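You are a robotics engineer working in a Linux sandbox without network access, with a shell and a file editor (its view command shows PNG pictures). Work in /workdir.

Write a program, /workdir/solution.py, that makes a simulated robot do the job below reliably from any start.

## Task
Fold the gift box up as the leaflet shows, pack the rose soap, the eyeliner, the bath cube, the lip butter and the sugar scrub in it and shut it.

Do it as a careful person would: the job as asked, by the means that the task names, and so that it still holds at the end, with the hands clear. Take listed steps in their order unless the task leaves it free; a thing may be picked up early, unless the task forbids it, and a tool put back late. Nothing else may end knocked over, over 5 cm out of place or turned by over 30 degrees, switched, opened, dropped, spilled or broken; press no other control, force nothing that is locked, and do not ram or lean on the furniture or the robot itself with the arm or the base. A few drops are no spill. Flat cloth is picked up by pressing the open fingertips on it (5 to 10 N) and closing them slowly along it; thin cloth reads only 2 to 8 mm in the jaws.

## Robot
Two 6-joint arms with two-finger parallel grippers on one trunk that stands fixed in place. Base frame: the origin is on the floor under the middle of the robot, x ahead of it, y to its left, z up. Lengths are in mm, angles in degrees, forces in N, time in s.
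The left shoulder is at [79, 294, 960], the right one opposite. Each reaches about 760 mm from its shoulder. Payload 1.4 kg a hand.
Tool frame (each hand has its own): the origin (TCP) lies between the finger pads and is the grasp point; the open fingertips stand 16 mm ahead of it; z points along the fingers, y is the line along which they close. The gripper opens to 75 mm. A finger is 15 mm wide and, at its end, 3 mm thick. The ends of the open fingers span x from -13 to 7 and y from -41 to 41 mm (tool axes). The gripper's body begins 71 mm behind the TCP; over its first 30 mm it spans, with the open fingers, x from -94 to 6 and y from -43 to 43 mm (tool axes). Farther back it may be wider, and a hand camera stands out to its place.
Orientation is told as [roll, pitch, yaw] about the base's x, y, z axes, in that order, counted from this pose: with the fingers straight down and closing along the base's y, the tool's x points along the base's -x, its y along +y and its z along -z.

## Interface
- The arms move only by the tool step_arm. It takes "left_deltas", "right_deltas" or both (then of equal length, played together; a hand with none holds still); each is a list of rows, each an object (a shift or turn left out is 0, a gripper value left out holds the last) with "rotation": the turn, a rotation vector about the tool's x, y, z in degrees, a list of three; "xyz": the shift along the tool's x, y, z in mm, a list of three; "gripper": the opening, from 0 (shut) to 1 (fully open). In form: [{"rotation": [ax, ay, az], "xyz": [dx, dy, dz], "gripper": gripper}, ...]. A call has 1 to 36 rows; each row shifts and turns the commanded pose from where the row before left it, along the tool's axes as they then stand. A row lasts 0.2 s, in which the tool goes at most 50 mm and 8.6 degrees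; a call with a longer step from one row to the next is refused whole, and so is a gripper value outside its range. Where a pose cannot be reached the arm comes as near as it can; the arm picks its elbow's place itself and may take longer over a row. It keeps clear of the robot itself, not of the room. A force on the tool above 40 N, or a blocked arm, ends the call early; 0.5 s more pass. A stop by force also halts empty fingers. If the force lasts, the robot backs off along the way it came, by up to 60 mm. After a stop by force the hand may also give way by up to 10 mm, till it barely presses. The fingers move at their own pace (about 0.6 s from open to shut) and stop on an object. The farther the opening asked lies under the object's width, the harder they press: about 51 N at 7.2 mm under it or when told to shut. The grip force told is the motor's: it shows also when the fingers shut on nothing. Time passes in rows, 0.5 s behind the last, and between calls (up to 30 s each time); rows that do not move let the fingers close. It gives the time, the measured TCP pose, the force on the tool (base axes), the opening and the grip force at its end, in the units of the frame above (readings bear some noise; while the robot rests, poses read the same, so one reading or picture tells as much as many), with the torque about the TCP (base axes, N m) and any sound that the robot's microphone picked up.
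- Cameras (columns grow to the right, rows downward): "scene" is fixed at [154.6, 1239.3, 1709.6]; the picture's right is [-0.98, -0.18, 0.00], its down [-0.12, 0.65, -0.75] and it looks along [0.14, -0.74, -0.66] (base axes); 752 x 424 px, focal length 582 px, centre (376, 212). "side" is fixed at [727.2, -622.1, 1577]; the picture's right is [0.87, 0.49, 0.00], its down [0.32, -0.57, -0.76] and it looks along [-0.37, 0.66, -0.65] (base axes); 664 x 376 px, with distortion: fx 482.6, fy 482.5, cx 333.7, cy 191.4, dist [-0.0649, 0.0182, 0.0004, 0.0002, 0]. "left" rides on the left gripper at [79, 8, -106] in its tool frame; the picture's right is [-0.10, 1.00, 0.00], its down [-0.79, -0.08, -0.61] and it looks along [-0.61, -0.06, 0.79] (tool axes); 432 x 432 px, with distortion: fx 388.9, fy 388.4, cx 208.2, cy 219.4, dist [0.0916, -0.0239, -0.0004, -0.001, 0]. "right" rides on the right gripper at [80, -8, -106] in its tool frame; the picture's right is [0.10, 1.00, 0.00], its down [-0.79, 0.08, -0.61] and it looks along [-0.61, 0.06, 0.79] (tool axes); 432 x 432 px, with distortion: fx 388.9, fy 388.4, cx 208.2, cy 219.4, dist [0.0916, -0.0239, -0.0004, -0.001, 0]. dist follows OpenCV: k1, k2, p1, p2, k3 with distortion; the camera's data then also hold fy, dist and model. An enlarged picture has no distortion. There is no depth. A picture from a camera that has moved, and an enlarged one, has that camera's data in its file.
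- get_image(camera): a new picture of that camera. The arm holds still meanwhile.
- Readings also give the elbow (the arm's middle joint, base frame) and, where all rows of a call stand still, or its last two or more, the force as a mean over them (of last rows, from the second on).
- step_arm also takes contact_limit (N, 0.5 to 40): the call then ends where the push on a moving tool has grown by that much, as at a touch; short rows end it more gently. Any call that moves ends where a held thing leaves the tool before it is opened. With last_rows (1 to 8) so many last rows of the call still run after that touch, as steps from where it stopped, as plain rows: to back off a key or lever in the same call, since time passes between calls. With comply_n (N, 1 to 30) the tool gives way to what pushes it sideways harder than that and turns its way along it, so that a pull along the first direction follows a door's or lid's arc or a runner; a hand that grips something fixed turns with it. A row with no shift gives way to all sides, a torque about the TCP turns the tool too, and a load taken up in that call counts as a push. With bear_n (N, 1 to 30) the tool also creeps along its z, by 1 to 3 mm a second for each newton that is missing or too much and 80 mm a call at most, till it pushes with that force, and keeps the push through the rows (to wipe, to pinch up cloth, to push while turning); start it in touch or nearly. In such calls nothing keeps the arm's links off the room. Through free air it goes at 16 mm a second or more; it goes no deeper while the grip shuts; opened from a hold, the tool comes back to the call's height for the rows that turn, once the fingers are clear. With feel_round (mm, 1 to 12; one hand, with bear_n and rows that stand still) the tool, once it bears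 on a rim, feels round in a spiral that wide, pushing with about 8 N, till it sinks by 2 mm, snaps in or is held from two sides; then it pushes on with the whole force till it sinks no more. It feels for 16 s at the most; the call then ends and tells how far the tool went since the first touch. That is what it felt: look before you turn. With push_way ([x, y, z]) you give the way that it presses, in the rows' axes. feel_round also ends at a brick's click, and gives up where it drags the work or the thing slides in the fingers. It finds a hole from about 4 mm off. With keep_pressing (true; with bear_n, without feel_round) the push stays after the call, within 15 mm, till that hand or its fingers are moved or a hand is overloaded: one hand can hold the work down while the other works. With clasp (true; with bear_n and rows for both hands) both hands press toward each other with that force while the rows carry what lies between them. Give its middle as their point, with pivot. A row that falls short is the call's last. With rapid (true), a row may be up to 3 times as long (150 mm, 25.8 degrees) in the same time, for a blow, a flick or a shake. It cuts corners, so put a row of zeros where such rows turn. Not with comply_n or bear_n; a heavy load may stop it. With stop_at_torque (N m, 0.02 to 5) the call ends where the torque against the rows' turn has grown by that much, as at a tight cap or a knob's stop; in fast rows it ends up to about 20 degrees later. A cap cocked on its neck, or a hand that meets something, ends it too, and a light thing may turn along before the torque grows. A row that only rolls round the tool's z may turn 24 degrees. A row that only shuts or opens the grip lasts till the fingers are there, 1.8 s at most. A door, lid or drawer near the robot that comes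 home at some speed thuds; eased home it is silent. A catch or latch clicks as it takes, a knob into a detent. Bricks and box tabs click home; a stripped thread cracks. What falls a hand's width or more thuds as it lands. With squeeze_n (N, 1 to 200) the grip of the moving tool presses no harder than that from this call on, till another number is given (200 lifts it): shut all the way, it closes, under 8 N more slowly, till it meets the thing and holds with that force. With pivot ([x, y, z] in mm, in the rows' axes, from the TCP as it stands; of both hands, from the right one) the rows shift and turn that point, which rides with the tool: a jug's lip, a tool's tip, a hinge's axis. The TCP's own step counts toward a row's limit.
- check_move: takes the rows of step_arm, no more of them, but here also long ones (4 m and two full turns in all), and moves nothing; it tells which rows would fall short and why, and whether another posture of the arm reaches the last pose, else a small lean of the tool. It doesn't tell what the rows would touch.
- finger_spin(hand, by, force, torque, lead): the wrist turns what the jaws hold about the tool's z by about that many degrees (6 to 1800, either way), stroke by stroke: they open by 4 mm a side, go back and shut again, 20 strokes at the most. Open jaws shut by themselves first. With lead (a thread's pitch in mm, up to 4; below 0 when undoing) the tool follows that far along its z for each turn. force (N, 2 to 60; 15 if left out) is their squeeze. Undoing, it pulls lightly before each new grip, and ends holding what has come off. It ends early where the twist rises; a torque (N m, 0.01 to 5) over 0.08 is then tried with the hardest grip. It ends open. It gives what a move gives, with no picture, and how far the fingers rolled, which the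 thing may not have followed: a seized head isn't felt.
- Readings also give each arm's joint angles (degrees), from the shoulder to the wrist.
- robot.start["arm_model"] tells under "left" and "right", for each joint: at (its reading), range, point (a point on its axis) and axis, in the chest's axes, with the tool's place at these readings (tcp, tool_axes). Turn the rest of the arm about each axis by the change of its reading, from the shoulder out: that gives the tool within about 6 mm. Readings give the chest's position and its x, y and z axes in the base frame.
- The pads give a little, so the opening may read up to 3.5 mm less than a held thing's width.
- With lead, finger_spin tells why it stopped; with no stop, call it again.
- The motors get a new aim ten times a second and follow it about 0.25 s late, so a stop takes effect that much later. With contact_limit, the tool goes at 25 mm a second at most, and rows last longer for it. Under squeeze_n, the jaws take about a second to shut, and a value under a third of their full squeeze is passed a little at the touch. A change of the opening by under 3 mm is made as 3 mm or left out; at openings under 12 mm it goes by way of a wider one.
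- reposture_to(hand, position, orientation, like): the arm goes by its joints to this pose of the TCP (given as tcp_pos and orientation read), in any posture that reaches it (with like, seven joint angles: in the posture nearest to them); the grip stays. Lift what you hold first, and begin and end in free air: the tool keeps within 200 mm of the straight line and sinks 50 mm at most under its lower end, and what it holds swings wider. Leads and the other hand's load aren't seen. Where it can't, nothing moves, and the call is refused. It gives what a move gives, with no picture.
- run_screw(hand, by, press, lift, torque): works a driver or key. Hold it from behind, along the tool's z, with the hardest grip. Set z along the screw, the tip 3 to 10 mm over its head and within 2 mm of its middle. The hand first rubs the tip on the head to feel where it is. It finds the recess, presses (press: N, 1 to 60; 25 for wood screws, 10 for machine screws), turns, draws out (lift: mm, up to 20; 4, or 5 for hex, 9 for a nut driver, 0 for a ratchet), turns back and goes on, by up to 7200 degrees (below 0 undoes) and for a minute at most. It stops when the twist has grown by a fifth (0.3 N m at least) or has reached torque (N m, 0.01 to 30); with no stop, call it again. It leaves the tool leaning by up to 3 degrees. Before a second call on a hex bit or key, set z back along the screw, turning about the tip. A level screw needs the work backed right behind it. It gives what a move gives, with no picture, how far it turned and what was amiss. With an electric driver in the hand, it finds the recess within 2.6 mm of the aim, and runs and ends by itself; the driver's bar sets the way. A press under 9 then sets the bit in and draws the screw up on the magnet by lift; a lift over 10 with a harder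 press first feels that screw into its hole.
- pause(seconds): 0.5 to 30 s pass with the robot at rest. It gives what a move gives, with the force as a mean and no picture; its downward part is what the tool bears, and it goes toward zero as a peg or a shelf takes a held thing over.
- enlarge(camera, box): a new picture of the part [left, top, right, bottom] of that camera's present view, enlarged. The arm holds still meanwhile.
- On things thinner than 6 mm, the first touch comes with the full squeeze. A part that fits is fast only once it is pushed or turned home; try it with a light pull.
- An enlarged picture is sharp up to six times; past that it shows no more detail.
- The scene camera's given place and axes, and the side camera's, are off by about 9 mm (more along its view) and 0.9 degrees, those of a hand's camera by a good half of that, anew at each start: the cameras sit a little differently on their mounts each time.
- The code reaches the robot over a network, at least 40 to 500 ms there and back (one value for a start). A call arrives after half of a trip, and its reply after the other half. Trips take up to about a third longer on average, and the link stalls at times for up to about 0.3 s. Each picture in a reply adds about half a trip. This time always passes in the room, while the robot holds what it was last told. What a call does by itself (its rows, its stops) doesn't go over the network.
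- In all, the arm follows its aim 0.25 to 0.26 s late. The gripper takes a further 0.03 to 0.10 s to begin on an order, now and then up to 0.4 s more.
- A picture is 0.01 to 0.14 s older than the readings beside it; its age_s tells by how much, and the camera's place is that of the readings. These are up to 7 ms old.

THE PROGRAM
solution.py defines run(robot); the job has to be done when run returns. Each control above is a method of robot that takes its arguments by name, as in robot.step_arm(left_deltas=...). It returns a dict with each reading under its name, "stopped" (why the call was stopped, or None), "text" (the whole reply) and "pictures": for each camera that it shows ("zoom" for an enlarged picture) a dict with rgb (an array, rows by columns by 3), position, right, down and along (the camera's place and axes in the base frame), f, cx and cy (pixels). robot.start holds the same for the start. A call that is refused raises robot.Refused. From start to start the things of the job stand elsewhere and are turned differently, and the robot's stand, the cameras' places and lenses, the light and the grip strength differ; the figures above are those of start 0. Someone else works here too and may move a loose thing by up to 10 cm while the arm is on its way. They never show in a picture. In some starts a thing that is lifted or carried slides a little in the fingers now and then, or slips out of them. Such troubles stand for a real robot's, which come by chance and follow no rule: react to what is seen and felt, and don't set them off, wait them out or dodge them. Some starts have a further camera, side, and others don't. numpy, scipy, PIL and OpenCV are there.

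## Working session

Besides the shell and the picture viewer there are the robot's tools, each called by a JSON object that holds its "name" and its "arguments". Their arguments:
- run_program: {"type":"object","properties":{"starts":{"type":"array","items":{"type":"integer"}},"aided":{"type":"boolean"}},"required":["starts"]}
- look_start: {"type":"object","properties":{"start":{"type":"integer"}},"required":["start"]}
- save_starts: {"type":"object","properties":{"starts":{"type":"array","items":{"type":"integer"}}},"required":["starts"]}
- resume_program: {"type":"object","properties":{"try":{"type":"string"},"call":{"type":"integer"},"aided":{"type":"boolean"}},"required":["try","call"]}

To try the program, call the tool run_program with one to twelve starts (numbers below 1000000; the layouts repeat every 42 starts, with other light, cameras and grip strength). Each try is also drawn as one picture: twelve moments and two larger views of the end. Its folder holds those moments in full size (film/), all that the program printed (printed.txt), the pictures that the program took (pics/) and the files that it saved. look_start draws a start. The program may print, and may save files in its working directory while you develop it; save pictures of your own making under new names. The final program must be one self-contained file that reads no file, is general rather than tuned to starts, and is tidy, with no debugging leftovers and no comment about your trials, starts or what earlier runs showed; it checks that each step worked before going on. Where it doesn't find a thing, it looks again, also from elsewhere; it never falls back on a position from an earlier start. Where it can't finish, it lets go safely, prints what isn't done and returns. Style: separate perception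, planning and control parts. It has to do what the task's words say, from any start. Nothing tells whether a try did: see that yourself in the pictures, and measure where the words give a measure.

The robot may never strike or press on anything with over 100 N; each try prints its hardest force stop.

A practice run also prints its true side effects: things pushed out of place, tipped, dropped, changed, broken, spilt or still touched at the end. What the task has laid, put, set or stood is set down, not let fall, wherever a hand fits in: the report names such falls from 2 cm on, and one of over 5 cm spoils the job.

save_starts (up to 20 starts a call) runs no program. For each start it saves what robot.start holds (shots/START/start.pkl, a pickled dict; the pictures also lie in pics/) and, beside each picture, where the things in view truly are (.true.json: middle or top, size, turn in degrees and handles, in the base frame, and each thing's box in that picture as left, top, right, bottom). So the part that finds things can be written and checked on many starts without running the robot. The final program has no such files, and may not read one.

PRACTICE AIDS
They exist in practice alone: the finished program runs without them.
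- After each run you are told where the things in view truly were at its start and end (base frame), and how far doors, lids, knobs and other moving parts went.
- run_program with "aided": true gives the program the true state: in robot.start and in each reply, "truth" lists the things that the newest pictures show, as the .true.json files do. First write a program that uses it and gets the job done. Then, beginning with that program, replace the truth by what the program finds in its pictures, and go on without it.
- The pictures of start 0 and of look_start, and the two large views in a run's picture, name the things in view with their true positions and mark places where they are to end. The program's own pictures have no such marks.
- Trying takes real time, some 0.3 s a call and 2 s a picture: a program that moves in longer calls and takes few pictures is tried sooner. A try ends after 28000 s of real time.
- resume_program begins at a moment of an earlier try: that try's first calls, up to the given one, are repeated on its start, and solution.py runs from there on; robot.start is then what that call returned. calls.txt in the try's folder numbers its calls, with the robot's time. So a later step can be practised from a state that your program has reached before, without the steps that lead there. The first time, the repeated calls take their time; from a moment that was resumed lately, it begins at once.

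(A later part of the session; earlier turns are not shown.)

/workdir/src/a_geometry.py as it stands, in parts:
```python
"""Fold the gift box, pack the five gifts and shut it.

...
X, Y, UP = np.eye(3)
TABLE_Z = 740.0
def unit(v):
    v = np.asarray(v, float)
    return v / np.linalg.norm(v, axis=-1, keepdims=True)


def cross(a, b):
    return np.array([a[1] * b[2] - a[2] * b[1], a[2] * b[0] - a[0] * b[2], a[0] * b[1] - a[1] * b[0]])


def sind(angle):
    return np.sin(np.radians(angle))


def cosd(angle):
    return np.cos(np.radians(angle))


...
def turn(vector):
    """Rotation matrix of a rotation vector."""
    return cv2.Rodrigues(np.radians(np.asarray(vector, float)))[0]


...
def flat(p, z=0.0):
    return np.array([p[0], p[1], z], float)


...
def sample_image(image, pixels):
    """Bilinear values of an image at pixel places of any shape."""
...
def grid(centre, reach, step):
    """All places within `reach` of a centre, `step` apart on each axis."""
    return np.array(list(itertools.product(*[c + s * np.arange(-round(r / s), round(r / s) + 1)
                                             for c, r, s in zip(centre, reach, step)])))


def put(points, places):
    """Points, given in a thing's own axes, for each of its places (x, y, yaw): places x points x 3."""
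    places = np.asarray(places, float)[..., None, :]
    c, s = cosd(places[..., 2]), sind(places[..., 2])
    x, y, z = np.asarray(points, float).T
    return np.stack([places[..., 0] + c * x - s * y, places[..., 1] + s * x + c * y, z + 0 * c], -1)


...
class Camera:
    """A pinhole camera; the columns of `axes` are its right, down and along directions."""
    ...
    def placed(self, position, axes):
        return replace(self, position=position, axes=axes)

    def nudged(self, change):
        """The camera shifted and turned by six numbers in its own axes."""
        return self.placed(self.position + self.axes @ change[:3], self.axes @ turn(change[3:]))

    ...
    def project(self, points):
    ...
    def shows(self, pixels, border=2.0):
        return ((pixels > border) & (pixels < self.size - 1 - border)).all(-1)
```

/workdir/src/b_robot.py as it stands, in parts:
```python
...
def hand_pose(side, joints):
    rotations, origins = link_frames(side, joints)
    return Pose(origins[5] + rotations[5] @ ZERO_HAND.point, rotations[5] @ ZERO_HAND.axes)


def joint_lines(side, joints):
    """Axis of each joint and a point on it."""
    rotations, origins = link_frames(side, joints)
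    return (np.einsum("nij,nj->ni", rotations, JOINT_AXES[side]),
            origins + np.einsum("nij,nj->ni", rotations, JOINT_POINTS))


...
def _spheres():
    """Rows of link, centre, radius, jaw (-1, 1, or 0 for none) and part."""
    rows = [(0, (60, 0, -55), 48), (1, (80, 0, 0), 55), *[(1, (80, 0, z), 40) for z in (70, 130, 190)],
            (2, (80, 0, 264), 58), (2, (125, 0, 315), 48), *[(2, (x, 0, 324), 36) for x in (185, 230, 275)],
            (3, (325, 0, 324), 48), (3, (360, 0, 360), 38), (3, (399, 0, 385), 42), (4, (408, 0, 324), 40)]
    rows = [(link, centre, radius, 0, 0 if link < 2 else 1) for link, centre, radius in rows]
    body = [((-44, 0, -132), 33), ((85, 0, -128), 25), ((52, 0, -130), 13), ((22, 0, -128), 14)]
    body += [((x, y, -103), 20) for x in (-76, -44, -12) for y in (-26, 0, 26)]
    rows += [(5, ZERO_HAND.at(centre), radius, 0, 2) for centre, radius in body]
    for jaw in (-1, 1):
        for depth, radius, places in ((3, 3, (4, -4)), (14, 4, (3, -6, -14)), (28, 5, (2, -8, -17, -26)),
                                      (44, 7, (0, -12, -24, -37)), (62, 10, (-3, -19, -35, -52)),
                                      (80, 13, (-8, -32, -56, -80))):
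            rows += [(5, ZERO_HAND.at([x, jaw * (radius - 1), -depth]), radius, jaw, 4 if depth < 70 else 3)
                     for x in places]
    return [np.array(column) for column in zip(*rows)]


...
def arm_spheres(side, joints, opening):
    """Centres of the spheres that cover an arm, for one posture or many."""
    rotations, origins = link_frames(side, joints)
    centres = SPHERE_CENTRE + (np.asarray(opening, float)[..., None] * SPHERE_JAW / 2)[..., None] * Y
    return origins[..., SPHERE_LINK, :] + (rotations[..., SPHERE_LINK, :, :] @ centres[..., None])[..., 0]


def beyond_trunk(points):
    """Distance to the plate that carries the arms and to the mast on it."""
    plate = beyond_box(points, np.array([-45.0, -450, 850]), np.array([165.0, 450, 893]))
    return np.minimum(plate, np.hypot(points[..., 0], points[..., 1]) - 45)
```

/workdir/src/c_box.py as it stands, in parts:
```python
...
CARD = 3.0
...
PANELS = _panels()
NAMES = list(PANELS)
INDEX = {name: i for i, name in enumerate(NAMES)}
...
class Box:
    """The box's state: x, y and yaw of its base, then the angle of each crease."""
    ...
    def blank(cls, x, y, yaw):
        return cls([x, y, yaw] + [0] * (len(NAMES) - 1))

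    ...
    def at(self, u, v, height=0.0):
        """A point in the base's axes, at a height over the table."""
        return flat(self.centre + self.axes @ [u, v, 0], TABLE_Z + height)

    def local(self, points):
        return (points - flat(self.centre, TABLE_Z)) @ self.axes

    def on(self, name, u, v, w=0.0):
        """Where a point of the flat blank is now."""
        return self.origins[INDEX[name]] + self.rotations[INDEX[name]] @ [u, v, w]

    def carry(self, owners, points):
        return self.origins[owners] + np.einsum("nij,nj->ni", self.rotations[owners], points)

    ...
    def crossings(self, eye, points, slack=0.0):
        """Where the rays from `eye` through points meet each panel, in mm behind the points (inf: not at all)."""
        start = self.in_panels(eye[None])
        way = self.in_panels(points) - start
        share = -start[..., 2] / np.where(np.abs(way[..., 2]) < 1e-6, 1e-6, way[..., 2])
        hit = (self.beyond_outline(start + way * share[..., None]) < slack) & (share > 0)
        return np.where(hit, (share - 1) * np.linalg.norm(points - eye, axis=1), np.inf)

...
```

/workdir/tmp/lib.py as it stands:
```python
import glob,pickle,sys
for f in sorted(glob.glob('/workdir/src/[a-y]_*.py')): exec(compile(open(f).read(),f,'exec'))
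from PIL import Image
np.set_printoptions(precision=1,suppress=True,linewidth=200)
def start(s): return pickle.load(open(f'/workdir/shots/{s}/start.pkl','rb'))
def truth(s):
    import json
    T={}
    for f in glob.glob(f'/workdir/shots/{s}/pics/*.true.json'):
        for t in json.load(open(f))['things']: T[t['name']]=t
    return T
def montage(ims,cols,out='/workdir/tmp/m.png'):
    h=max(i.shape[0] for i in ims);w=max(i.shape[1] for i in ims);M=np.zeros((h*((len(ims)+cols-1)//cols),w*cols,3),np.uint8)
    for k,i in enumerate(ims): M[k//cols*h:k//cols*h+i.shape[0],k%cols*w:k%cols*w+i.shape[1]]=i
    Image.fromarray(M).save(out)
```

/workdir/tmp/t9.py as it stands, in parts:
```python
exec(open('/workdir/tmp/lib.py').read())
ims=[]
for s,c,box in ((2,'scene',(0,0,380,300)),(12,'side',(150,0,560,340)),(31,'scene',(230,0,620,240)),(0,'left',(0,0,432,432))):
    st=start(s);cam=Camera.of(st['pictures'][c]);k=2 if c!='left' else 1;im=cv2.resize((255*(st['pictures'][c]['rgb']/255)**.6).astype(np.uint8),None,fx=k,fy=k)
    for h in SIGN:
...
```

View /workdir/tmp/m.png

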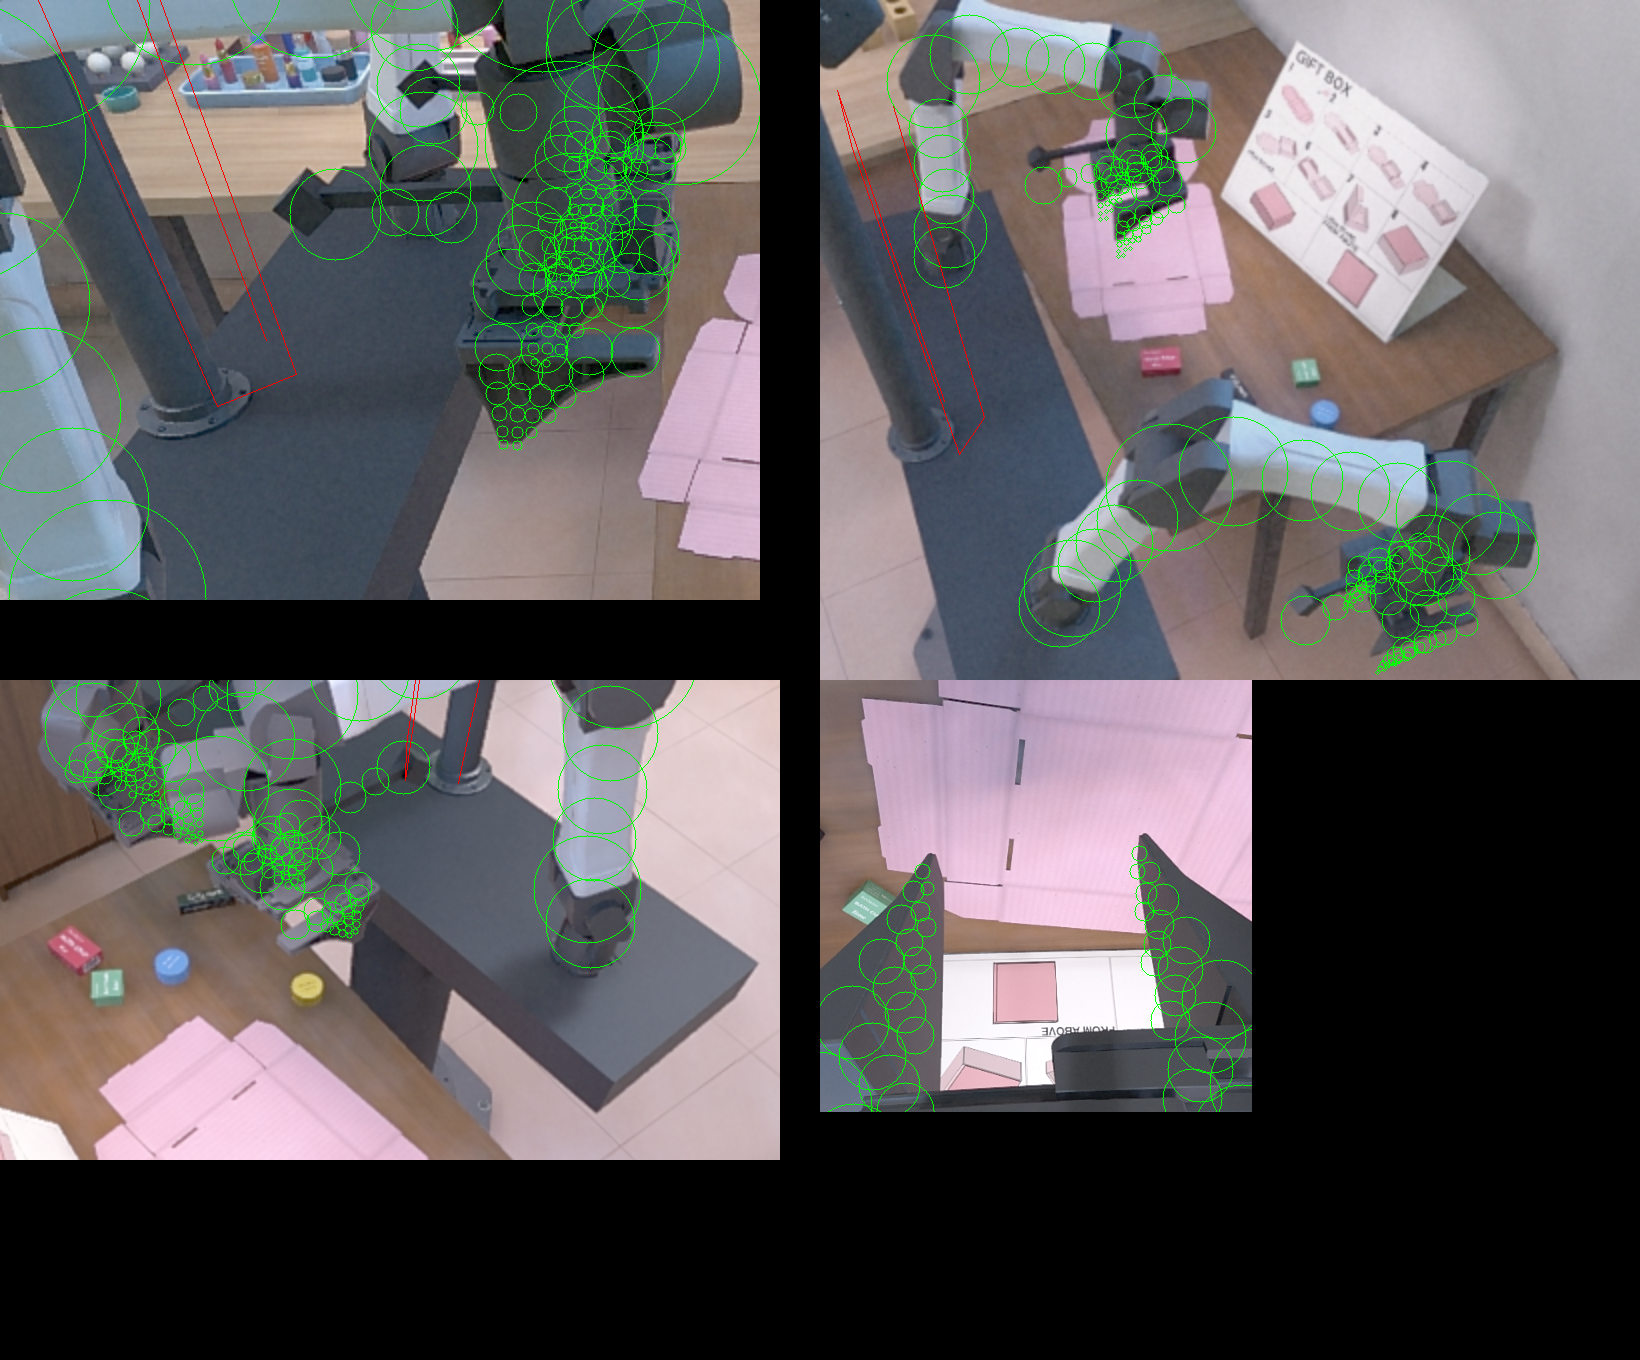

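```bash
cd /workdir; python - <<'E'
s=open('src/b_robot.py').read()
s=s.replace("np.hypot(points[..., 0], points[..., 1]) - 45","np.hypot(points[..., 0] + 50, points[..., 1]) - 45")
s=s.replace("(44, 7, (0, -12, -24, -37)), (62, 10, (-3, -19, -35, -52))","(44, 7, (0, -12, -24, -37)), (62, 11, (-3, -19, -35, -52))").replace("(3, (399, 0, 385), 42)","(3, (399, 0, 392), 45)")
open('src/b_robot.py','w').write(s)
E
cat > tmp/t10.py <<'E'
exec(open('/workdir/tmp/lib.py').read())
np.set_printoptions(precision=2)
ims=[]
for s in range(0,46,3):
    st=start(s);T=truth(s);g=T['gift box'];b=Box.blank(*g['centre'][:2],g['yaw'])
    for c in ('scene','left'):
        cam=Camera.of(st['pictures'][c]);f=cv2.blur(st['pictures'][c]['rgb'].astype(np.float32),(3,3))+8;ch=np.log(f[...,[0,2]]/f[...,1:2])
        P=cam.project(put(grid((0,60,743),(55,200,0),(10,10,1)),b.place));P=P[cam.shows(P)]
        v=sample_image(ch,P);v=v[sample_image(f,P)[:,0]>110]
        if len(v)<20: continue
        m=np.median(v,0);print(s,c,np.percentile(v,[10,50,90],axis=0).T.ravel(),np.median(sample_image(f,P),0),end=' | ' if c=='scene' else '\n')
        d=np.linalg.norm(ch-m,axis=2)
        if s%6==0: ims.append(cv2.resize(np.hstack([st['pictures'][c]['rgb'],cv2.applyColorMap(np.clip(d*640,0,255).astype(np.uint8),cv2.COLORMAP_TURBO)[...,::-1]]),(600,200)))
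montage(ims,3)
E
python tmp/t10.py
```

```text
0 scene [0.22 0.25 0.28 0.18 0.2  0.22] [238.44 183.59 223.32] | 0 left [0.27 0.3  0.31 0.19 0.2  0.22] [228.78 168.91 206.04]
3 scene [0.3  0.33 0.34 0.11 0.13 0.15] [240.8  172.8  196.13] | 3 left [0.34 0.35 0.37 0.11 0.13 0.14] [231.02 161.18 183.47]
6 scene [0.26 0.3  0.31 0.18 0.2  0.22] [252.1  186.1  226.95] | 6 left [0.22 0.26 0.3  0.16 0.17 0.19] [262.43 200.73 239.43]
9 scene [0.31 0.33 0.34 0.14 0.16 0.18] [211.72 152.54 178.24] | 9 left [0.26 0.28 0.3  0.13 0.16 0.17] [234.98 178.27 208.08]
12 scene [0.22 0.24 0.25 0.23 0.24 0.25] [214.86 169.05 215.31] | 12 left [0.2  0.21 0.23 0.23 0.24 0.25] [215.84 174.19 221.57]
15 scene [0.3  0.33 0.35 0.13 0.16 0.18] [223.46 160.78 188.2 ] | 15 left [0.27 0.32 0.34 0.14 0.16 0.21] [204.53 148.86 174.9 ]
18 scene [0.27 0.31 0.34 0.13 0.17 0.18] [213.39 155.11 183.89] | 18 left [0.34 0.35 0.37 0.11 0.13 0.14] [233.28 162.55 185.75]
21 scene [0.29 0.33 0.34 0.14 0.17 0.21] [197.22 142.4  168.32] | 21 left [0.27 0.31 0.34 0.14 0.18 0.21] [157.45 116.93 141.31]
24 scene [0.38 0.39 0.4  0.11 0.12 0.13] [227.89 154.42 173.74] | 24 left [0.38 0.4  0.41 0.09 0.11 0.13] [234.23 157.39 174.66]
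27 scene [0.23 0.27 0.29 0.15 0.18 0.21] [240.18 182.94 219.98] | 27 left [0.27 0.28 0.29 0.22 0.24 0.26] [191.68 144.36 182.8 ]
30 scene [0.34 0.35 0.36 0.13 0.15 0.2 ] [223.56 158.06 184.67] | 30 left [0.31 0.33 0.34 0.13 0.15 0.17] [225.68 162.88 189.69]
33 scene [0.37 0.39 0.41 0.11 0.12 0.13] [240.19 161.65 182.87] | 33 left [0.28 0.29 0.3  0.17 0.19 0.2 ] [201.6  151.08 181.78]
36 scene [0.25 0.31 0.32 0.16 0.18 0.21] [250.57 183.17 219.37] | 36 left [0.31 0.34 0.36 0.12 0.13 0.15] [255.35 179.39 204.98]
39 scene [0.32 0.34 0.36 0.09 0.13 0.16] [206.33 146.03 165.68] | 39 left [0.33 0.36 0.37 0.08 0.1  0.15] [208.58 144.95 161.16]
42 scene [0.28 0.3  0.32 0.18 0.19 0.21] [200.82 149.29 180.05] | 42 left [0.27 0.29 0.31 0.17 0.18 0.21] [201.53 150.92 180.58]
45 scene [0.25 0.28 0.29 0.18 0.2  0.22] [227.12 172.06 209.66] | 45 left [0.29 0.31 0.32 0.15 0.17 0.19] [241.1  176.51 209.95]
```

View /workdir/tmp/m.png

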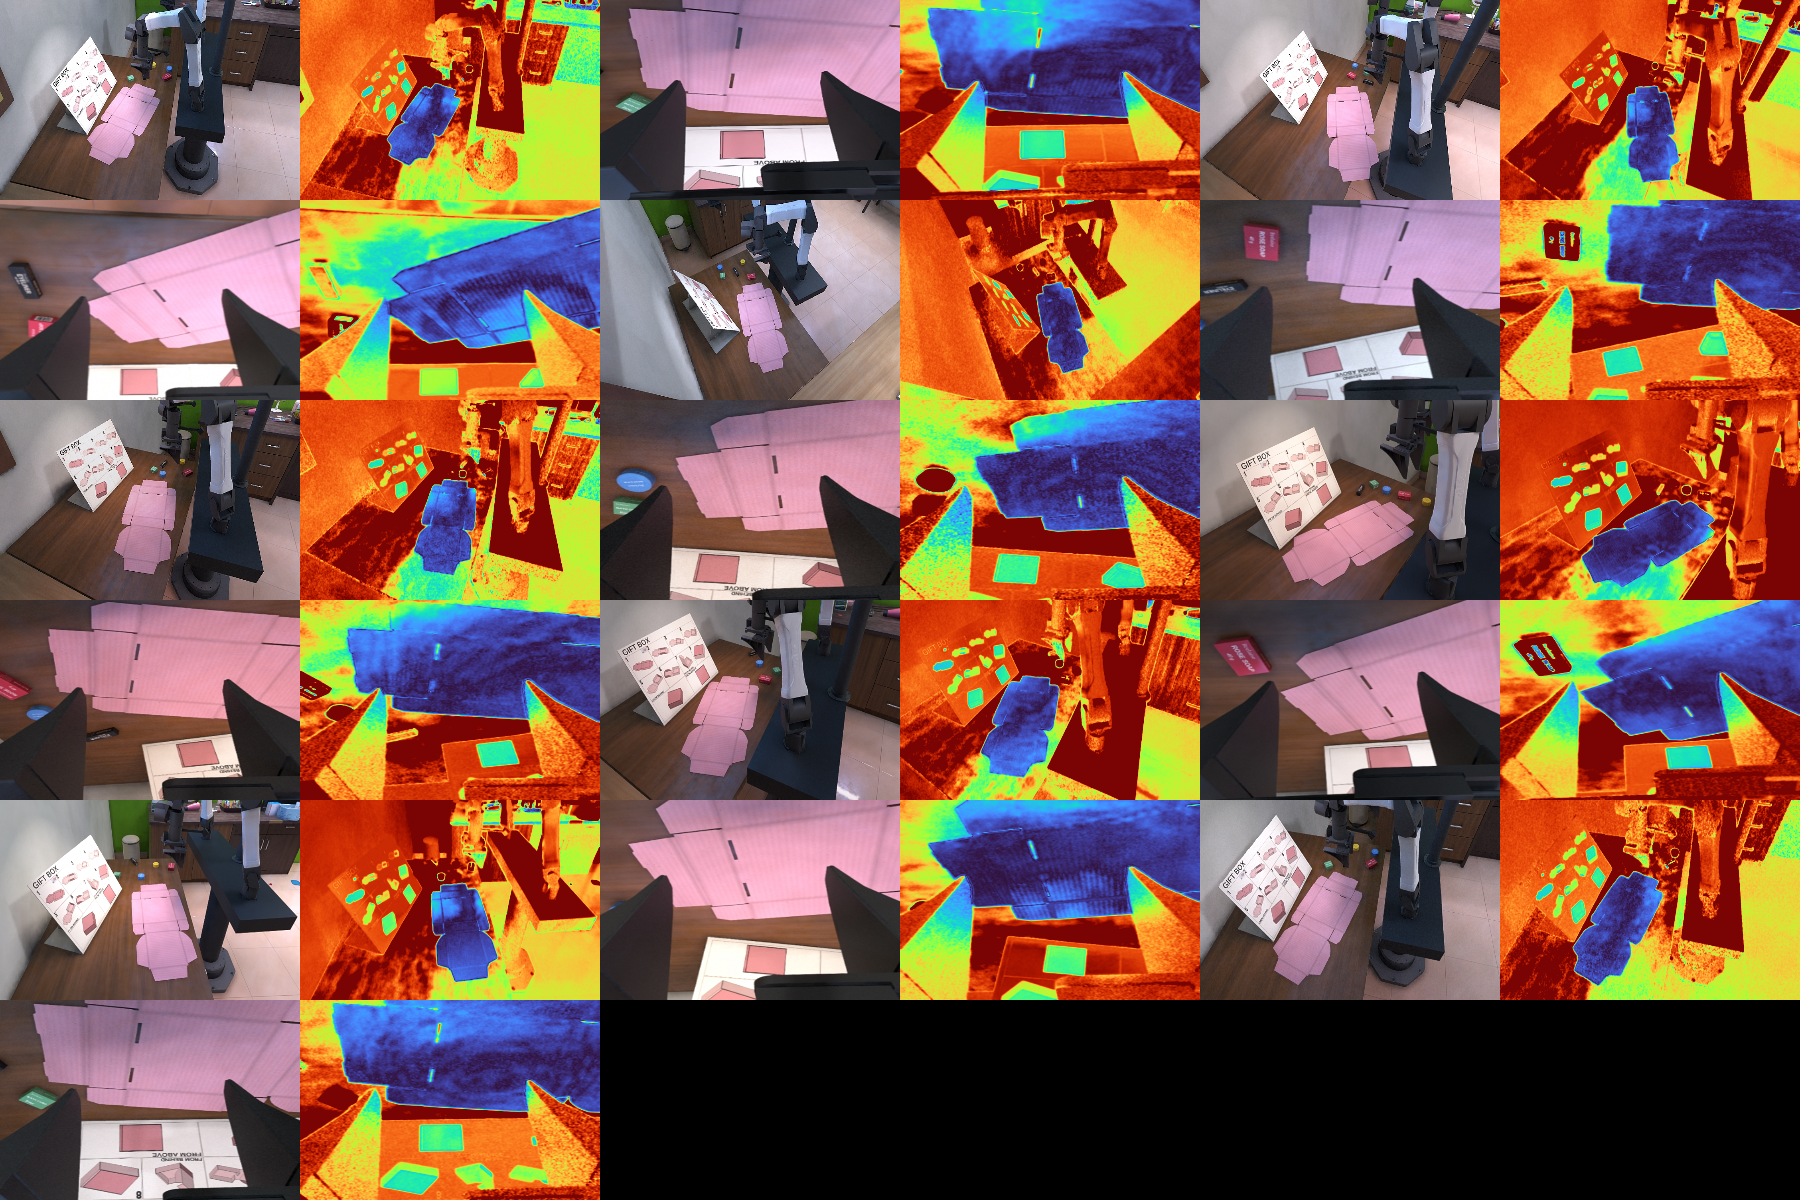

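```bash
cd /workdir; cat > src/d_views.py <<'E'


# ======================================================================================
# Perception: pictures
# ======================================================================================

FINGER_CORNERS = np.array([[9, -2, 3], [9, 5, 3], [-9, -2, 3], [-9, 5, 3], [9, 29, -62], [-58, -2, -54], [-96, -2, -78],
                           [-96, 24, -78], [9, -2, -80], [9, 30, -80]], float)
FINGERTIP = np.array([7.0, 1.5, 0.0])


def between(values, low, high, soft):
    """1 well inside a range, 0 well outside it."""
    return np.clip(np.minimum(values - low, high - values) / soft + 0.5, 0, 1)


class View:
    """A picture with what the robot's joints and jaws read when it was taken."""

    def __init__(self, name, picture, joints, openings):
        self.name, self.told, self.joints, self.openings = name, Camera.of(picture), joints, openings
        self.rgb = cv2.GaussianBlur(picture["rgb"].astype(np.float32), (0, 0), 0.8)
        self.tone = np.ascontiguousarray(self.rgb[..., 2])
        red, green, blue = np.moveaxis(np.log(cv2.blur(self.rgb, (3, 3)) + 8), -1, 0)
        self.card = (between(red + blue - 2 * green, 0.33, 0.85, 0.1) * between(red - blue, -0.25, 0.45, 0.1)
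                     * between(red + blue, 2 * np.log(85), np.inf, 0.5)).astype(np.float32)
        self.free = np.ones_like(self.tone)

    def camera(self, errors):
        """The camera as it truly stands, and the twist (turn, shift) by which each error moves it.

        A fixed camera has six errors: shift and turn. A hand's camera has the offsets of
        the six joints before these.
        """
        camera, twists = self.told, []
        if self.name in SIGN:
            read = self.joints[self.name]
            joints = read + errors[:6] + sag(self.name, read)
            told, true = hand_pose(self.name, read), hand_pose(self.name, joints)
            change = true.axes @ told.axes.T
            camera = camera.placed(true.point + change @ (camera.position - told.point), change @ camera.axes)
            twists = [np.radians([*axis, *cross(point, axis)]) for axis, point in zip(*joint_lines(self.name, joints))]
        camera = camera.nudged(errors[-6:])
        twists += [[0, 0, 0, *axis] for axis in camera.axes.T]
        twists += [np.radians([*axis, *cross(camera.position, axis)]) for axis in camera.axes.T]
        return camera, np.array(twists)

    def mask_robot(self, camera, true_joints):
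        """Mark the pixels that the robot may cover."""
        self.free[:] = 1
        for side, joints in true_joints.items():
            if side == self.name:
                pose = hand_pose(side, joints)
                for jaw in (-1, 1):
                    corners = (FINGER_CORNERS + Y * self.openings[side] / 2) * [1, jaw, 1] @ pose.axes.T + pose.point
                    outline = cv2.convexHull(camera.project(corners).astype(np.int32))
                    cv2.fillConvexPoly(self.free, outline, 0)
                    cv2.polylines(self.free, [outline], True, 0, 12)
                self.free[-int(0.2 * camera.size[1]):] = 0
                continue
            centres = arm_spheres(side, joints, self.openings[side])
            for pixel, depth, radius in zip(camera.project(centres), camera.depth(centres), RADII):
                if depth > 40:
                    cv2.circle(self.free, pixel.astype(int), int((radius + 10) * camera.focal[0] / depth), 0, -1)

    def usable(self, camera, pixels):
        return camera.shows(pixels) & (sample_image(self.free, pixels) > 0.99)

    def contrast(self, pixels, normals, shifts):
        """How well the picture steps from card to dark along the normals, at each shift: 0 to 1."""
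        places = pixels[:, None] + shifts[..., None] * normals[:, None]
        bright, dark = (sample_image(self.tone, places + s * normals[:, None]) for s in (-1.2, 1.2))
        card = sample_image(self.card, places - 3.5 * normals[:, None])
        return (bright - dark) / (bright + 20) * np.clip(2 * card, 0, 1)

    def fingertip(self, pixel):
        """The end of a finger that stands dark against the card near a pixel, or None."""
        left, top = np.maximum(np.round(pixel).astype(int) - 28, 0)
        tone, card = (image[top:top + 56, left:left + 56] for image in (self.tone, self.card))
        if card[:4].min() < 0.3 or card[:40, [0, -1]].mean() < 0.9:
            return None
        level = (np.median(tone[:4]) + tone.min()) / 2
        count, labels = cv2.connectedComponents((tone < level).astype(np.uint8))
        rows, columns = np.nonzero(labels)
        if count != 2 or not 6 < rows.min() < 44:
            return None
        end = rows < rows.min() + 4
        return np.array([left + columns[end].mean(), top + rows.min() - 0.5])


def rim_points(corners, inset, count=14):
    """Pairs of points just inside and just outside a convex outline."""
    inside, outside = [], []
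    for a, b in zip(corners, np.roll(corners, -1, 0)):
        along, inward = unit(b - a), corners.mean(0) - a
        inward = unit(inward - along * (inward @ along))
        points = a + np.outer((np.arange(count) + 0.5) / count, b - a)
        inside.append(points + inset * inward)
        outside.append(points - inset * inward)
    return np.vstack(inside), np.vstack(outside)


def outline_scores(view, camera, image, inside, outside, places, cap=1.0):
    """For each place of a rigid thing, how much higher the image is inside its outline than outside: -1 to 1."""
    a, b = (camera.project(put(points, places)) for points in (inside, outside))
    step = np.clip((sample_image(image, a) - sample_image(image, b)) / cap, -1, 1)
    return (step * view.usable(camera, a) * view.usable(camera, b)).mean(1)


def _edge_samples():
    """Rows of panel, point, outward direction and whether the edge is cut, every 5 mm along all edges."""
    rows = []

    def add(name, line, outward_of, cut):
        for a, b in zip(map(flat, line), map(flat, line[1:])):
            outward = unit(cross(b - a, UP))
            outward *= np.sign(outward @ outward_of(a))
            count = max(1, round(np.linalg.norm(b - a) / 5))
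            rows.extend((INDEX[name], a + (b - a) * (i + 0.5) / count, outward, cut) for i in range(count))

    for name, panel in PANELS.items():
        middle = flat(np.mean(panel.outline, 0))
        for line in panel.cut:
            add(name, line, lambda point: point - middle, True)
        if panel.parent:
            add(name, panel.outline[:2], lambda point: -flat(panel.outward), False)
            add(panel.parent, panel.outline[:2], lambda point: flat(panel.outward), False)
    return [np.array(column) for column in zip(*rows)]


EDGE_PANEL, EDGE_POINT, EDGE_OUTWARD, EDGE_CUT = _edge_samples()
BELOW = np.eye(len(NAMES), dtype=bool)  # BELOW[a, b]: panel b moves with the crease of panel a
for _name in NAMES[1:]:
    BELOW[:, INDEX[_name]] |= BELOW[:, INDEX[PANELS[_name].parent]]


@dataclass
class Edges:
    """Places where a camera should see a step from card to dark: against the room, or at a cut face."""
    panel: np.ndarray
    points: np.ndarray
    darkward: np.ndarray
    outline: np.ndarray
    cut: np.ndarray

    @classmethod
    def of(cls, box, eye, panels=slice(None)):
        chosen = np.isin(EDGE_PANEL, np.arange(len(NAMES))[panels])
        panel, cut = EDGE_PANEL[chosen], EDGE_CUT[chosen]
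        middle = box.carry(panel, EDGE_POINT[chosen])
        outward = np.einsum("nij,nj->ni", box.rotations[panel], EDGE_OUTWARD[chosen])
        sight = unit(eye - middle)
        face = box.rotations[panel, :, 2]
        face = face * np.sign((face * sight).sum(1, keepdims=True))
        facing, cut_seen = (face * sight).sum(1), (outward * sight).sum(1)
        away = unit(outward * facing[:, None] - face * cut_seen[:, None] + 1e-9)
        near, far = middle + face * CARD / 2, middle - face * CARD / 2
        shown = box.crossings(eye, near - 0.5 * away, 1.0).min(0) > -4
        beyond = box.crossings(eye, np.where(cut_seen[:, None] > 0, far, near) + away * (3 - 1.7 * cut[:, None])).min(0)
        backed = np.isfinite(box.crossings(eye, near - 3 * away).min(0))
        strip = cut & (cut_seen > 0.35)
        first = shown & backed & (strip | np.isinf(beyond))
        second = shown & strip & np.isfinite(beyond) & (beyond > 0)
        parts = ((panel, panel), (near, far), (away, -away), (np.isinf(beyond), ~strip), (cut, cut))
        return cls(*[np.concatenate([a[first], b[second]]) for a, b in parts])

    def seen(self, view, camera):
        """The edges that lie in the picture, with their pixels and normals there."""
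        pixels = camera.project(self.points)
        keep = view.usable(camera, pixels) & (camera.depth(self.points) > 40)
        edges = Edges(*[values[keep] for values in vars(self).values()])
        slopes = np.stack([camera.project(edges.points + axis) - pixels[keep] for axis in np.eye(3)], -1)
        normals = unit(np.einsum("nij,nj->ni", slopes, edges.darkward) + 1e-9)
        return edges, pixels[keep], normals, np.einsum("ni,nij->nj", normals, slopes)


def box_twists(box):
    """The twist by which each of the box's values moves the panels below it."""
    twists = [[0, 0, 0, *X], [0, 0, 0, *Y], np.radians([*UP, *cross(box.centre, UP)])]
    for name in NAMES[1:]:
        panel = PANELS[name]
        axis = box.rotations[INDEX[name]] @ cross(flat(panel.outward), UP)
        twists.append(np.radians([*axis, *cross(box.on(name, *panel.hinge), axis)]))
    return np.array(twists)


def twist_slopes(points, gradients, twists):
    """Change of measurements with given gradients when their points are moved by each twist."""
    return np.hstack([np.cross(points, gradients), gradients]) @ twists.T
E
cat > src/e_belief.py <<'E'


# ======================================================================================
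# Perception: one estimate of the box and of the errors of arms and cameras
# ======================================================================================

ARM_SPREAD = [0.7, 1.2, 1.6, 2.7, 1.2, 2.5, 2.5, 3.5, 4.5, 0.4, 0.4, 0.4]
FIXED_SPREAD = [6.0, 6.0, 10.0, 0.7, 0.7, 0.7]
JOINT_PLAY = np.array([0.16, 0.06, 0.16, 0.15, 0.24, 0.08, 0.2, 0.2, 0.2, 0.02, 0.02, 0.02])
FIXED_PLAY = np.array([0.3, 0.3, 0.5, 0.02, 0.02, 0.02])
BOX_VALUES = 2 + len(NAMES)
BLOCKS = {"box": slice(0, BOX_VALUES), "left": slice(BOX_VALUES, BOX_VALUES + 12),
          "right": slice(BOX_VALUES + 12, BOX_VALUES + 24), "scene": slice(BOX_VALUES + 24, BOX_VALUES + 30),
          "side": slice(BOX_VALUES + 30, BOX_VALUES + 36)}
EDGE_STEP = 0.13


class Belief:
    """Mean and covariance, refined with each picture by fitting the box's edges."""

    def __init__(self):
        spread = [200, 200, 40] + [0.2] * (BOX_VALUES - 3) + 2 * ARM_SPREAD + 2 * FIXED_SPREAD
        self.mean, self.covariance = np.zeros(len(spread)), np.diag(np.square(spread))

    @property
    def box(self):
        return Box(self.mean[:BOX_VALUES])

    def spread(self, name):
        return np.sqrt(self.covariance[Box.slot(name), Box.slot(name)])

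    def true_joints(self, side, read):
        return read + self.mean[BLOCKS[side]][:6] + sag(side, read)

    def camera(self, view):
        return view.camera(self.mean[BLOCKS[view.name]])[0]

    def mask(self, view):
        view.mask_robot(self.camera(view), {side: self.true_joints(side, read) for side, read in view.joints.items()})

    def loosen(self, slots, spreads):
        self.covariance[slots, slots] += np.square(spreads)

    def expect_place(self, place, shift, yaw):
        self.mean[:3] = place
        self.loosen([0, 1, 2], [shift, shift, yaw])

    def expect_angle(self, name, angle, spread):
        slot = Box.slot(name)
        self.mean[slot] = angle
        self.covariance[slot], self.covariance[:, slot] = 0, 0
        self.loosen(slot, spread)

    def find_blank(self, view):
        """Search the whole table for the flat blank; tells how well it was found."""
        self.mask(view)
        camera = self.camera(view)
        rim = Edges.of(Box.blank(0, 0, 0), UP * 1e5)
        points, outward = rim.points[rim.outline][::4], rim.darkward[rim.outline][::4]
        place, score = np.array([430.0, 200, 0]), 0
        for inset, reach, step in ((22, (240, 360, 180), (30, 30, 9)), (8, (32, 32, 9), (8, 8, 3))):
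            places = grid(place, reach, step)
            scores = outline_scores(view, camera, view.card, points - inset * outward, points + inset * outward, places)
            place, score = places[scores.argmax()], scores.max()
        self.mean[:3] = place
        return score

    def update(self, view, reach=0.0):
        """Fit a picture; gives the share of the expected edges that it shows. A poor fit changes nothing.

        The box is first searched for, as far as the doubt about it goes and `reach` beyond.
        """
        self.mask(view)
        block, play = BLOCKS[view.name], JOINT_PLAY if view.name in SIGN else FIXED_PLAY
        size = len(self.mean)
        prior = np.concatenate([self.mean, 0 * play])
        weights = np.diag(np.concatenate([np.zeros(size), play**-2]))
        weights[:size, :size] = np.linalg.inv(self.covariance)
        state = prior.copy()
        state[:3] = self._search_place(view, reach)
        share = 0.0
        for radius in (12, 8, 5, None, 5, 3.5, 3, 3):
            camera, twists = view.camera(state[block] + state[size:])
            if radius is None:
                state[:BOX_VALUES] = self._search_angles(view, camera, Box(state[:BOX_VALUES])).values
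                continue
            box = Box(state[:BOX_VALUES])
            panels = self._known_panels() if share == 0 else slice(None)
            edges, pixels, normals, gradients = Edges.of(box, camera.position, panels).seen(view, camera)
            if len(pixels) < 15:
                return 0.0
            offsets, found = self._nearest_steps(view, pixels, normals, radius)
            slopes = np.zeros((len(offsets), len(state)))
            slopes[:, :BOX_VALUES] = twist_slopes(edges.points, gradients, box_twists(box))
            slopes[:, 3:BOX_VALUES] *= BELOW[1:, edges.panel].T
            slopes[:, block] = slopes[:, size:] = -twist_slopes(edges.points, gradients, twists)
            noise = np.hypot(max(radius / 5, 0.6), np.linalg.norm(gradients, axis=1) * np.where(edges.cut, 0.25, 0.8))
            tips = self._fingertip_terms(view, camera, twists, state)
            step = np.zeros_like(state)
            for _ in range(5):
                misfit = (offsets - slopes @ step) / noise
                trust = found / (1 + (misfit / 1.5)**2)**2 / noise**2 / 5
                information = weights + slopes.T @ (slopes * trust[:, None]) + tips[0]
                step = np.linalg.solve(information, slopes.T @ (trust * offsets) + tips[1] + weights @ (prior - state))
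            state += step
            if radius <= 5:
                share = np.mean(found & (np.abs(misfit) < 2.5)) + 1e-6
        if share > 0.45:
            self.mean, self.covariance = state[:size], np.linalg.inv(information)[:size, :size]
        return share

    def _known_panels(self):
        doubtful = np.array([False] + [self.spread(name) > 6 for name in NAMES[1:]])
        return ~BELOW[doubtful].any(0)

    @staticmethod
    def _nearest_steps(view, pixels, normals, radius):
        shifts = np.arange(-radius - 1, radius + 1.1, 0.5)
        contrast = view.contrast(pixels, normals, shifts[None])
        best = np.clip((contrast * np.exp(-0.5 * (shifts / radius)**2)).argmax(1), 1, len(shifts) - 2)
        before, peak, after = (contrast[np.arange(len(best)), best + k] for k in (-1, 0, 1))
        fine = np.clip(0.5 * (before - after) / np.minimum(before - 2 * peak + after, -1e-6), -1, 1)
        return shifts[best] + 0.5 * fine, peak > EDGE_STEP

    def _fingertip_terms(self, view, camera, twists, state):
        """What the fingertips in a hand's own picture tell about its camera's mount."""
        information, pull = np.zeros((len(state), len(state))), np.zeros(len(state))
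        if view.name in SIGN and view.openings[view.name] > JAWS - 3:
            block = BLOCKS[view.name]
            read = view.joints[view.name]
            pose = hand_pose(view.name, read + state[block][:6] + state[-12:-6] + sag(view.name, read))
            for jaw in (-1, 1):
                tip = pose.at((FINGERTIP + Y * view.openings[view.name] / 2) * [1, jaw, 1])
                pixel = camera.project(tip)
                found = view.fingertip(pixel)
                if found is not None:
                    slopes = np.zeros((2, len(state)))
                    gradients = (camera.project(tip + np.eye(3)) - pixel).T
                    slopes[:, block.stop - 6:block.stop] = -twist_slopes(tip, gradients, twists[6:])
                    trust = 0.2 / (1 + np.sum((found - pixel)**2) / 100)
                    information += trust * slopes.T @ slopes
                    pull += trust * slopes.T @ (found - pixel)
        return information, pull

    def _search_place(self, view, reach):
        camera, twists = view.camera(self.mean[BLOCKS[view.name]])
        box = self.box
        edges, _, _, gradients = Edges.of(box, camera.position, self._known_panels()).seen(view, camera)
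        if edges.outline.sum() < 15:
            return box.place
        slopes = np.zeros((len(gradients), len(self.mean)))
        slopes[:, :3] = twist_slopes(edges.points, gradients, box_twists(box)[:3])
        slopes[:, BLOCKS[view.name]] = -twist_slopes(edges.points, gradients, twists)
        doubt = np.sqrt(((slopes @ self.covariance) * slopes).sum(1)) / np.linalg.norm(gradients, axis=1)
        reach = min(reach + 2.5 * np.percentile(doubt, 80), 130)
        edges = Edges.of(box, camera.position, self._known_panels())
        chosen = np.flatnonzero(edges.outline)[::2]
        points, darkward = box.local(edges.points[chosen]) + UP * TABLE_Z, edges.darkward[chosen] @ box.axes
        place = box.place
        while reach > 3:
            step = max(reach / 6, 2)
            places = grid(place, (reach, reach, min(reach / 3.5, 25)), (step, step, step / 2.5))
            inset = 0.5 * step + 1.5
            scores = outline_scores(view, camera, view.card, points - inset * darkward, points + inset * darkward, places)
            place = places[(scores * (1 - 0.1 * np.linalg.norm((places - place)[:, :2], axis=1) / reach)).argmax()]
            reach = 1.5 * step if step > 2 else 0
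        return place

    def _search_angles(self, view, camera, box):
        return box


def find_leaflet(view, camera):
    """Place of the leaflet's lower edge, and how well it was found."""
    image = np.log(view.rgb.min(2) + 20)
    place, score = np.array([700.0, 200, 0]), 0
    for inset, reach, step in ((25, (225, 400, 45), (25, 25, 7.5)), (10, (32, 32, 9), (8, 8, 3)), (5, (9, 9, 3), (3, 3, 1))):
        places = grid(place, reach, step)
        scores = outline_scores(view, camera, image, *rim_points(LEAFLET, inset), places, 0.35)
        place, score = places[scores.argmax()], scores.max()
    return place, score
E
cat >> src/c_box.py <<'E'


# ======================================================================================
# Models: the other things on the table
# ======================================================================================

LEAFLET_SLOPE = np.array([cosd(60), 0.0, sind(60)])
LEAFLET = np.array([TABLE_Z * UP + s * 203 * Y + h * 293 * LEAFLET_SLOPE for s, h in ((-1, 0), (1, 0), (1, 1), (-1, 1))])
E
cat > tmp/t11.py <<'E'
exec(open('/workdir/tmp/lib.py').read())
import time
exec('def truth_box'+open('/workdir/tmp/e_fit0.py').read().split('def truth_box')[1])
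def mkview(name,pic,st): return View(name,pic,{h:np.delete(np.array(st[h+'_joint angles']),2) for h in SIGN},{h:st[h+'_width'] for h in SIGN})
def draw(B,v,rgb):
    cam=B.camera(v);e,p,n,g=Edges.of(B.box,cam.position).seen(v,cam);im=(rgb*(.7+.3*v.free[...,None])).astype(np.uint8)
    for x,c in zip(p,e.cut): cv2.circle(im,tuple(np.round(x).astype(int)),1,(0,255,0) if c else (0,0,255),-1)
    return im
if __name__=='__main__':
  for s in range(46):
    st=start(s);g=truth(s)['gift box'];B=Belief();t=time.time();v=mkview('scene',st['pictures']['scene'],st)
    sc=B.find_blank(v);p0=B.box.place;sh=B.update(v);p1=B.box.place;lf=find_leaflet(v,B.camera(v))
    v=mkview('left',st['pictures']['left'],st);sh2=B.update(v)
    T=[*g['centre'][:2],g['yaw']];print(s,'%.2f'%sc,p1-T,'%.2f'%sh,'left %.2f'%sh2,B.box.place-T,B.mean[BLOCKS['left']][6:9],'leaf',lf[0],'%.2f'%lf[1],'%.1f'%(time.time()-t))
E
python tmp/t11.py
```

```text
0 0.67 [-1.3  0.2  0.1] 0.95 left 1.00 [6.5 3.3 0.4] [-2.4  2.5  0. ] leaf [615.  263.   -7.5] 0.77 0.9
1 0.59 [ -1.5 -12.8   0.1] 0.93 left 1.00 [-3.2 -6.2  0.1] [-0.3 -0.1  2.6] leaf [758.  203.    8.5] 0.72 0.7
2 0.45 [-5.6 -7.6  0.4] 0.99 left 0.70 [ 0.2 -4.2  0. ] [-3.5  2.7  3.4] leaf [731.  214.   21.5] 0.71 0.8
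3 0.63 [-3.7  5.6  0.9] 0.94 left 1.00 [5.1 2.1 1.2] [ 0.5 -2.   0.4] leaf [594. 167. -16.] 0.63 0.9
4 0.69 [-18.9  -5.3  -1. ] 1.00 left 1.00 [-1.2  0.3  0. ] [-3.2  6.2 -1.3] leaf [577. 189.  14.] 0.72 0.8
5 0.71 [-17.9  -5.   -0.1] 0.93 left 1.00 [-7.5  0.2  0.4] [-3.4 -0.6  3.5] leaf [578.  197.  -10.5] 0.69 0.8
6 0.63 [-8.3 -7.7 -1.1] 0.96 left 0.91 [10.4 -0.1 -0.2] [-0.5 -2.2 -1.2] leaf [666.  43.  -3.] 0.68 0.9
7 0.72 [-12.  -13.2  -0.5] 0.97 left 1.00 [-2.8 -3.9  0.2] [-3.3 -2.9  2.9] leaf [650.  264.    1.5] 0.69 0.8
8 0.58 [-33.5   4.7   1. ] 0.82 left 1.00 [-14.8  -0.3   0. ] [ 0.1 -3.5  9.2] leaf [572.  190.   18.5] 0.68 0.8
9 0.67 [-16.6   7.7  -0.6] 0.91 left 1.00 [2.9 0.5 0. ] [-0.6  0.1  2. ] leaf [710.  139.   -9.5] 0.71 0.9
10 0.50 [-7.  10.4 -0.4] 0.98 left 1.00 [1.  7.7 0.1] [ 0.3 -1.3  1. ] leaf [644.  339.   -7.5] 0.71 0.8
11 0.35 [-15.3   6.4  -0.2] 0.87 left 1.00 [-1.8  9.   0.5] [ 2.2 -4.2 -2.3] leaf [469.  59. -16.] 0.63 0.8
12 0.70 [20.3 -6.6  0.6] 0.92 left 0.92 [ 3.9 -3.6 -0. ] [ 0.8 -1.7  0.9] leaf [636. 181.  16.] 0.81 0.9
13 0.59 [-10.8   3.   -1. ] 0.86 left 1.00 [-2.7  2.6 -0.6] [ 1.5  4.2 -0.6] leaf [617. 323.   1.] 0.63 0.8
14 0.72 [-18.8   6.3  -0.2] 0.96 left 0.99 [-9.9  2.6  0.2] [ 1.1 -2.1 -3.4] leaf [781. 222.  -4.] 0.77 0.8
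15 0.71 [-11.7   7.    0.1] 0.96 left 1.00 [-6.6  2.6  0.2] [-0.2  0.7 -0.4] leaf [625. 245.  12.] 0.72 0.8
16 0.69 [-11.5  -9.6   0.6] 0.98 left 0.99 [-12.1  -3.1   0.5] [-0.7 -0.7  1.4] leaf [728.   83.  -11.5] 0.71 0.8
17 0.71 [-4.4 16.2 -0.3] 0.98 left 1.00 [3.8 4.1 0.2] [ 3.5 -5.2 -2.8] leaf [620. 136. -18.] 0.74 0.7
18 0.51 [-1.7 -7.  -0.1] 0.99 left 1.00 [ 1.  -4.9 -0.1] [-1.7 -0.5  2.4] leaf [633.  48. -14.] 0.67 0.8
19 0.67 [11.3 -2.   0.3] 0.99 left 0.99 [ 1.   2.1 -0.3] [-0.3  1.   0.2] leaf [653.   -9.   -3.5] 0.79 0.8
20 0.42 [ -5.7 -13.5  -0.3] 0.95 left 0.98 [-10.   -5.3  -0.2] [ 0.5 -3.1 -2.1] leaf [679. 128.  24.] 0.50 0.7
21 0.49 [-4.  -2.3 -0.1] 0.82 left 1.00 [-3.  -0.9 -0. ] [-0.1 -0.4  0.6] leaf [532. 256.  -6.] 0.68 0.9
22 0.52 [ 4.6 -4.   0.2] 0.82 left 0.95 [1.4 2.  0.2] [-0.4  0.7  0.3] leaf [591.  339.    1.5] 0.69 0.8
23 0.49 [-27.3   1.8   0.9] 0.90 left 1.00 [-23.3   0.6   0.7] [ 0.  -0.1 -0.8] leaf [722.  72.  12.] 0.58 0.7
24 0.47 [-11.2   5.5   1.1] 0.95 left 1.00 [2.3 6.4 1.8] [-2.5 -2.7  1.7] leaf [615.  206.    4.5] 0.72 0.9
25 0.62 [-2.3 -2.8 -0.3] 0.98 left 1.00 [-5.2 -1.  -0.3] [-1.7 -4.6  0.4] leaf [641. 315.  -5.] 0.62 0.8
26 0.70 [-6.1 -3.8  0.2] 0.97 left 1.00 [-2.7 -0.4  0.5] [-2.4 -5.3  1.3] leaf [700.  281.    7.5] 0.72 0.8
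27 0.51 [ 4.1 11.6  0.4] 0.93 left 1.00 [6.5 5.4 0.5] [ 2.  -0.2 -2.2] leaf [636.   64.  -15.5] 0.67 0.9
28 0.50 [-0.5  2.   0.5] 0.92 left 1.00 [-1.7 -2.6  0.3] [-0.  -2.8 -0.4] leaf [717. 168. -15.] 0.69 0.8
29 0.69 [-17.8  -4.7   0.1] 0.93 left 1.00 [-12.7  -5.7   0.3] [-0.3 -3.5 -1.2] leaf [586.  264.  -10.5] 0.72 0.8
30 0.58 [4.4 0.4 0.3] 0.98 left 0.99 [-2.   2.4  0.1] [-0.7  1.8  1.6] leaf [597.  129.   -3.5] 0.67 0.8
31 0.62 [14.5 -2.   0. ] 0.92 left 0.99 [-0.3  0.  -0.5] [-2.3 -1.7  2.5] leaf [645.  253.   -8.5] 0.78 0.7
32 0.51 [ -7.4 -11.1  -0.5] 0.87 left 0.99 [-9.1 -5.2 -0.6] [ 0.6 -1.6 -0.4] leaf [628.  116.  -24.5] 0.72 0.7
33 0.63 [14.1  1.   1.4] 0.99 left 1.00 [ 6.  -2.8  0.8] [ 3.3 -0.9 -0.6] leaf [758.  334.   11.5] 0.72 0.7
34 0.47 [-12.2  15.5  -0.1] 0.92 left 0.99 [-4.5  5.4  0.1] [-2.7 -4.4  3.1] leaf [649. 331.  -1.] 0.66 0.7
35 0.51 [-9.9 -6.1  0.5] 0.95 left 1.00 [-6.4 -4.   0.6] [-1.6  0.9  0.3] leaf [637. 197.  -6.] 0.67 0.7
36 0.53 [-2.2  6.6 -0.5] 0.92 left 0.98 [ 0.9  2.8 -0.2] [ 0.3 -1.   1.8] leaf [725.  244.  -21.5] 0.69 0.7
37 0.52 [11.5 14.1  1.7] 0.97 left 0.99 [-1.9  1.4  0.6] [ 0.6 -0.1  3.4] leaf [711. 231.   3.] 0.70 0.7
38 0.71 [-24.8   6.   -0.9] 0.97 left 1.00 [3.4 2.1 0.3] [-1.1  0.2  0.2] leaf [733.  25. -16.] 0.74 0.8
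39 0.59 [9.4 5.3 1.2] 0.87 left 1.00 [-8.7 -0.3  0.3] [-2.2 -1.   3.3] leaf [605. 317.   9.] 0.70 0.7
40 0.60 [-6.2  7.2 -0.6] 0.97 left 0.94 [-2.   5.9 -0.4] [ 0.1 -0.5 -0.8] leaf [736.  -11.    7.5] 0.68 0.7
41 0.46 [-25.4  -3.2  -1.3] 0.95 left 1.00 [-9.1 -4.7 -0.9] [-3.7 -0.6  3.1] leaf [670.  146.  -10.5] 0.78 0.8
42 0.62 [1.9 4.3 0.3] 0.95 left 1.00 [1.9 2.6 0.3] [-3.2 -2.9  3.2] leaf [614.  275.   -8.5] 0.73 0.7
43 0.48 [4.4 8.4 1.2] 0.90 left 0.99 [3.4 4.9 1.1] [-3.1 -4.7  2.5] leaf [764. 233.   9.] 0.76 0.7
44 0.69 [-11.   10.4  -0.3] 0.98 left 1.00 [-4.9  3.3 -0.2] [ 0.3 -2.3 -0.3] leaf [708. 214.  16.] 0.68 0.8
45 0.70 [ 4.3 -4.4  0.7] 0.95 left 1.00 [ 9.3 -0.2  1. ] [ 0.8 -2.4 -1.7] leaf [609. 154. -18.] 0.65 0.7
```

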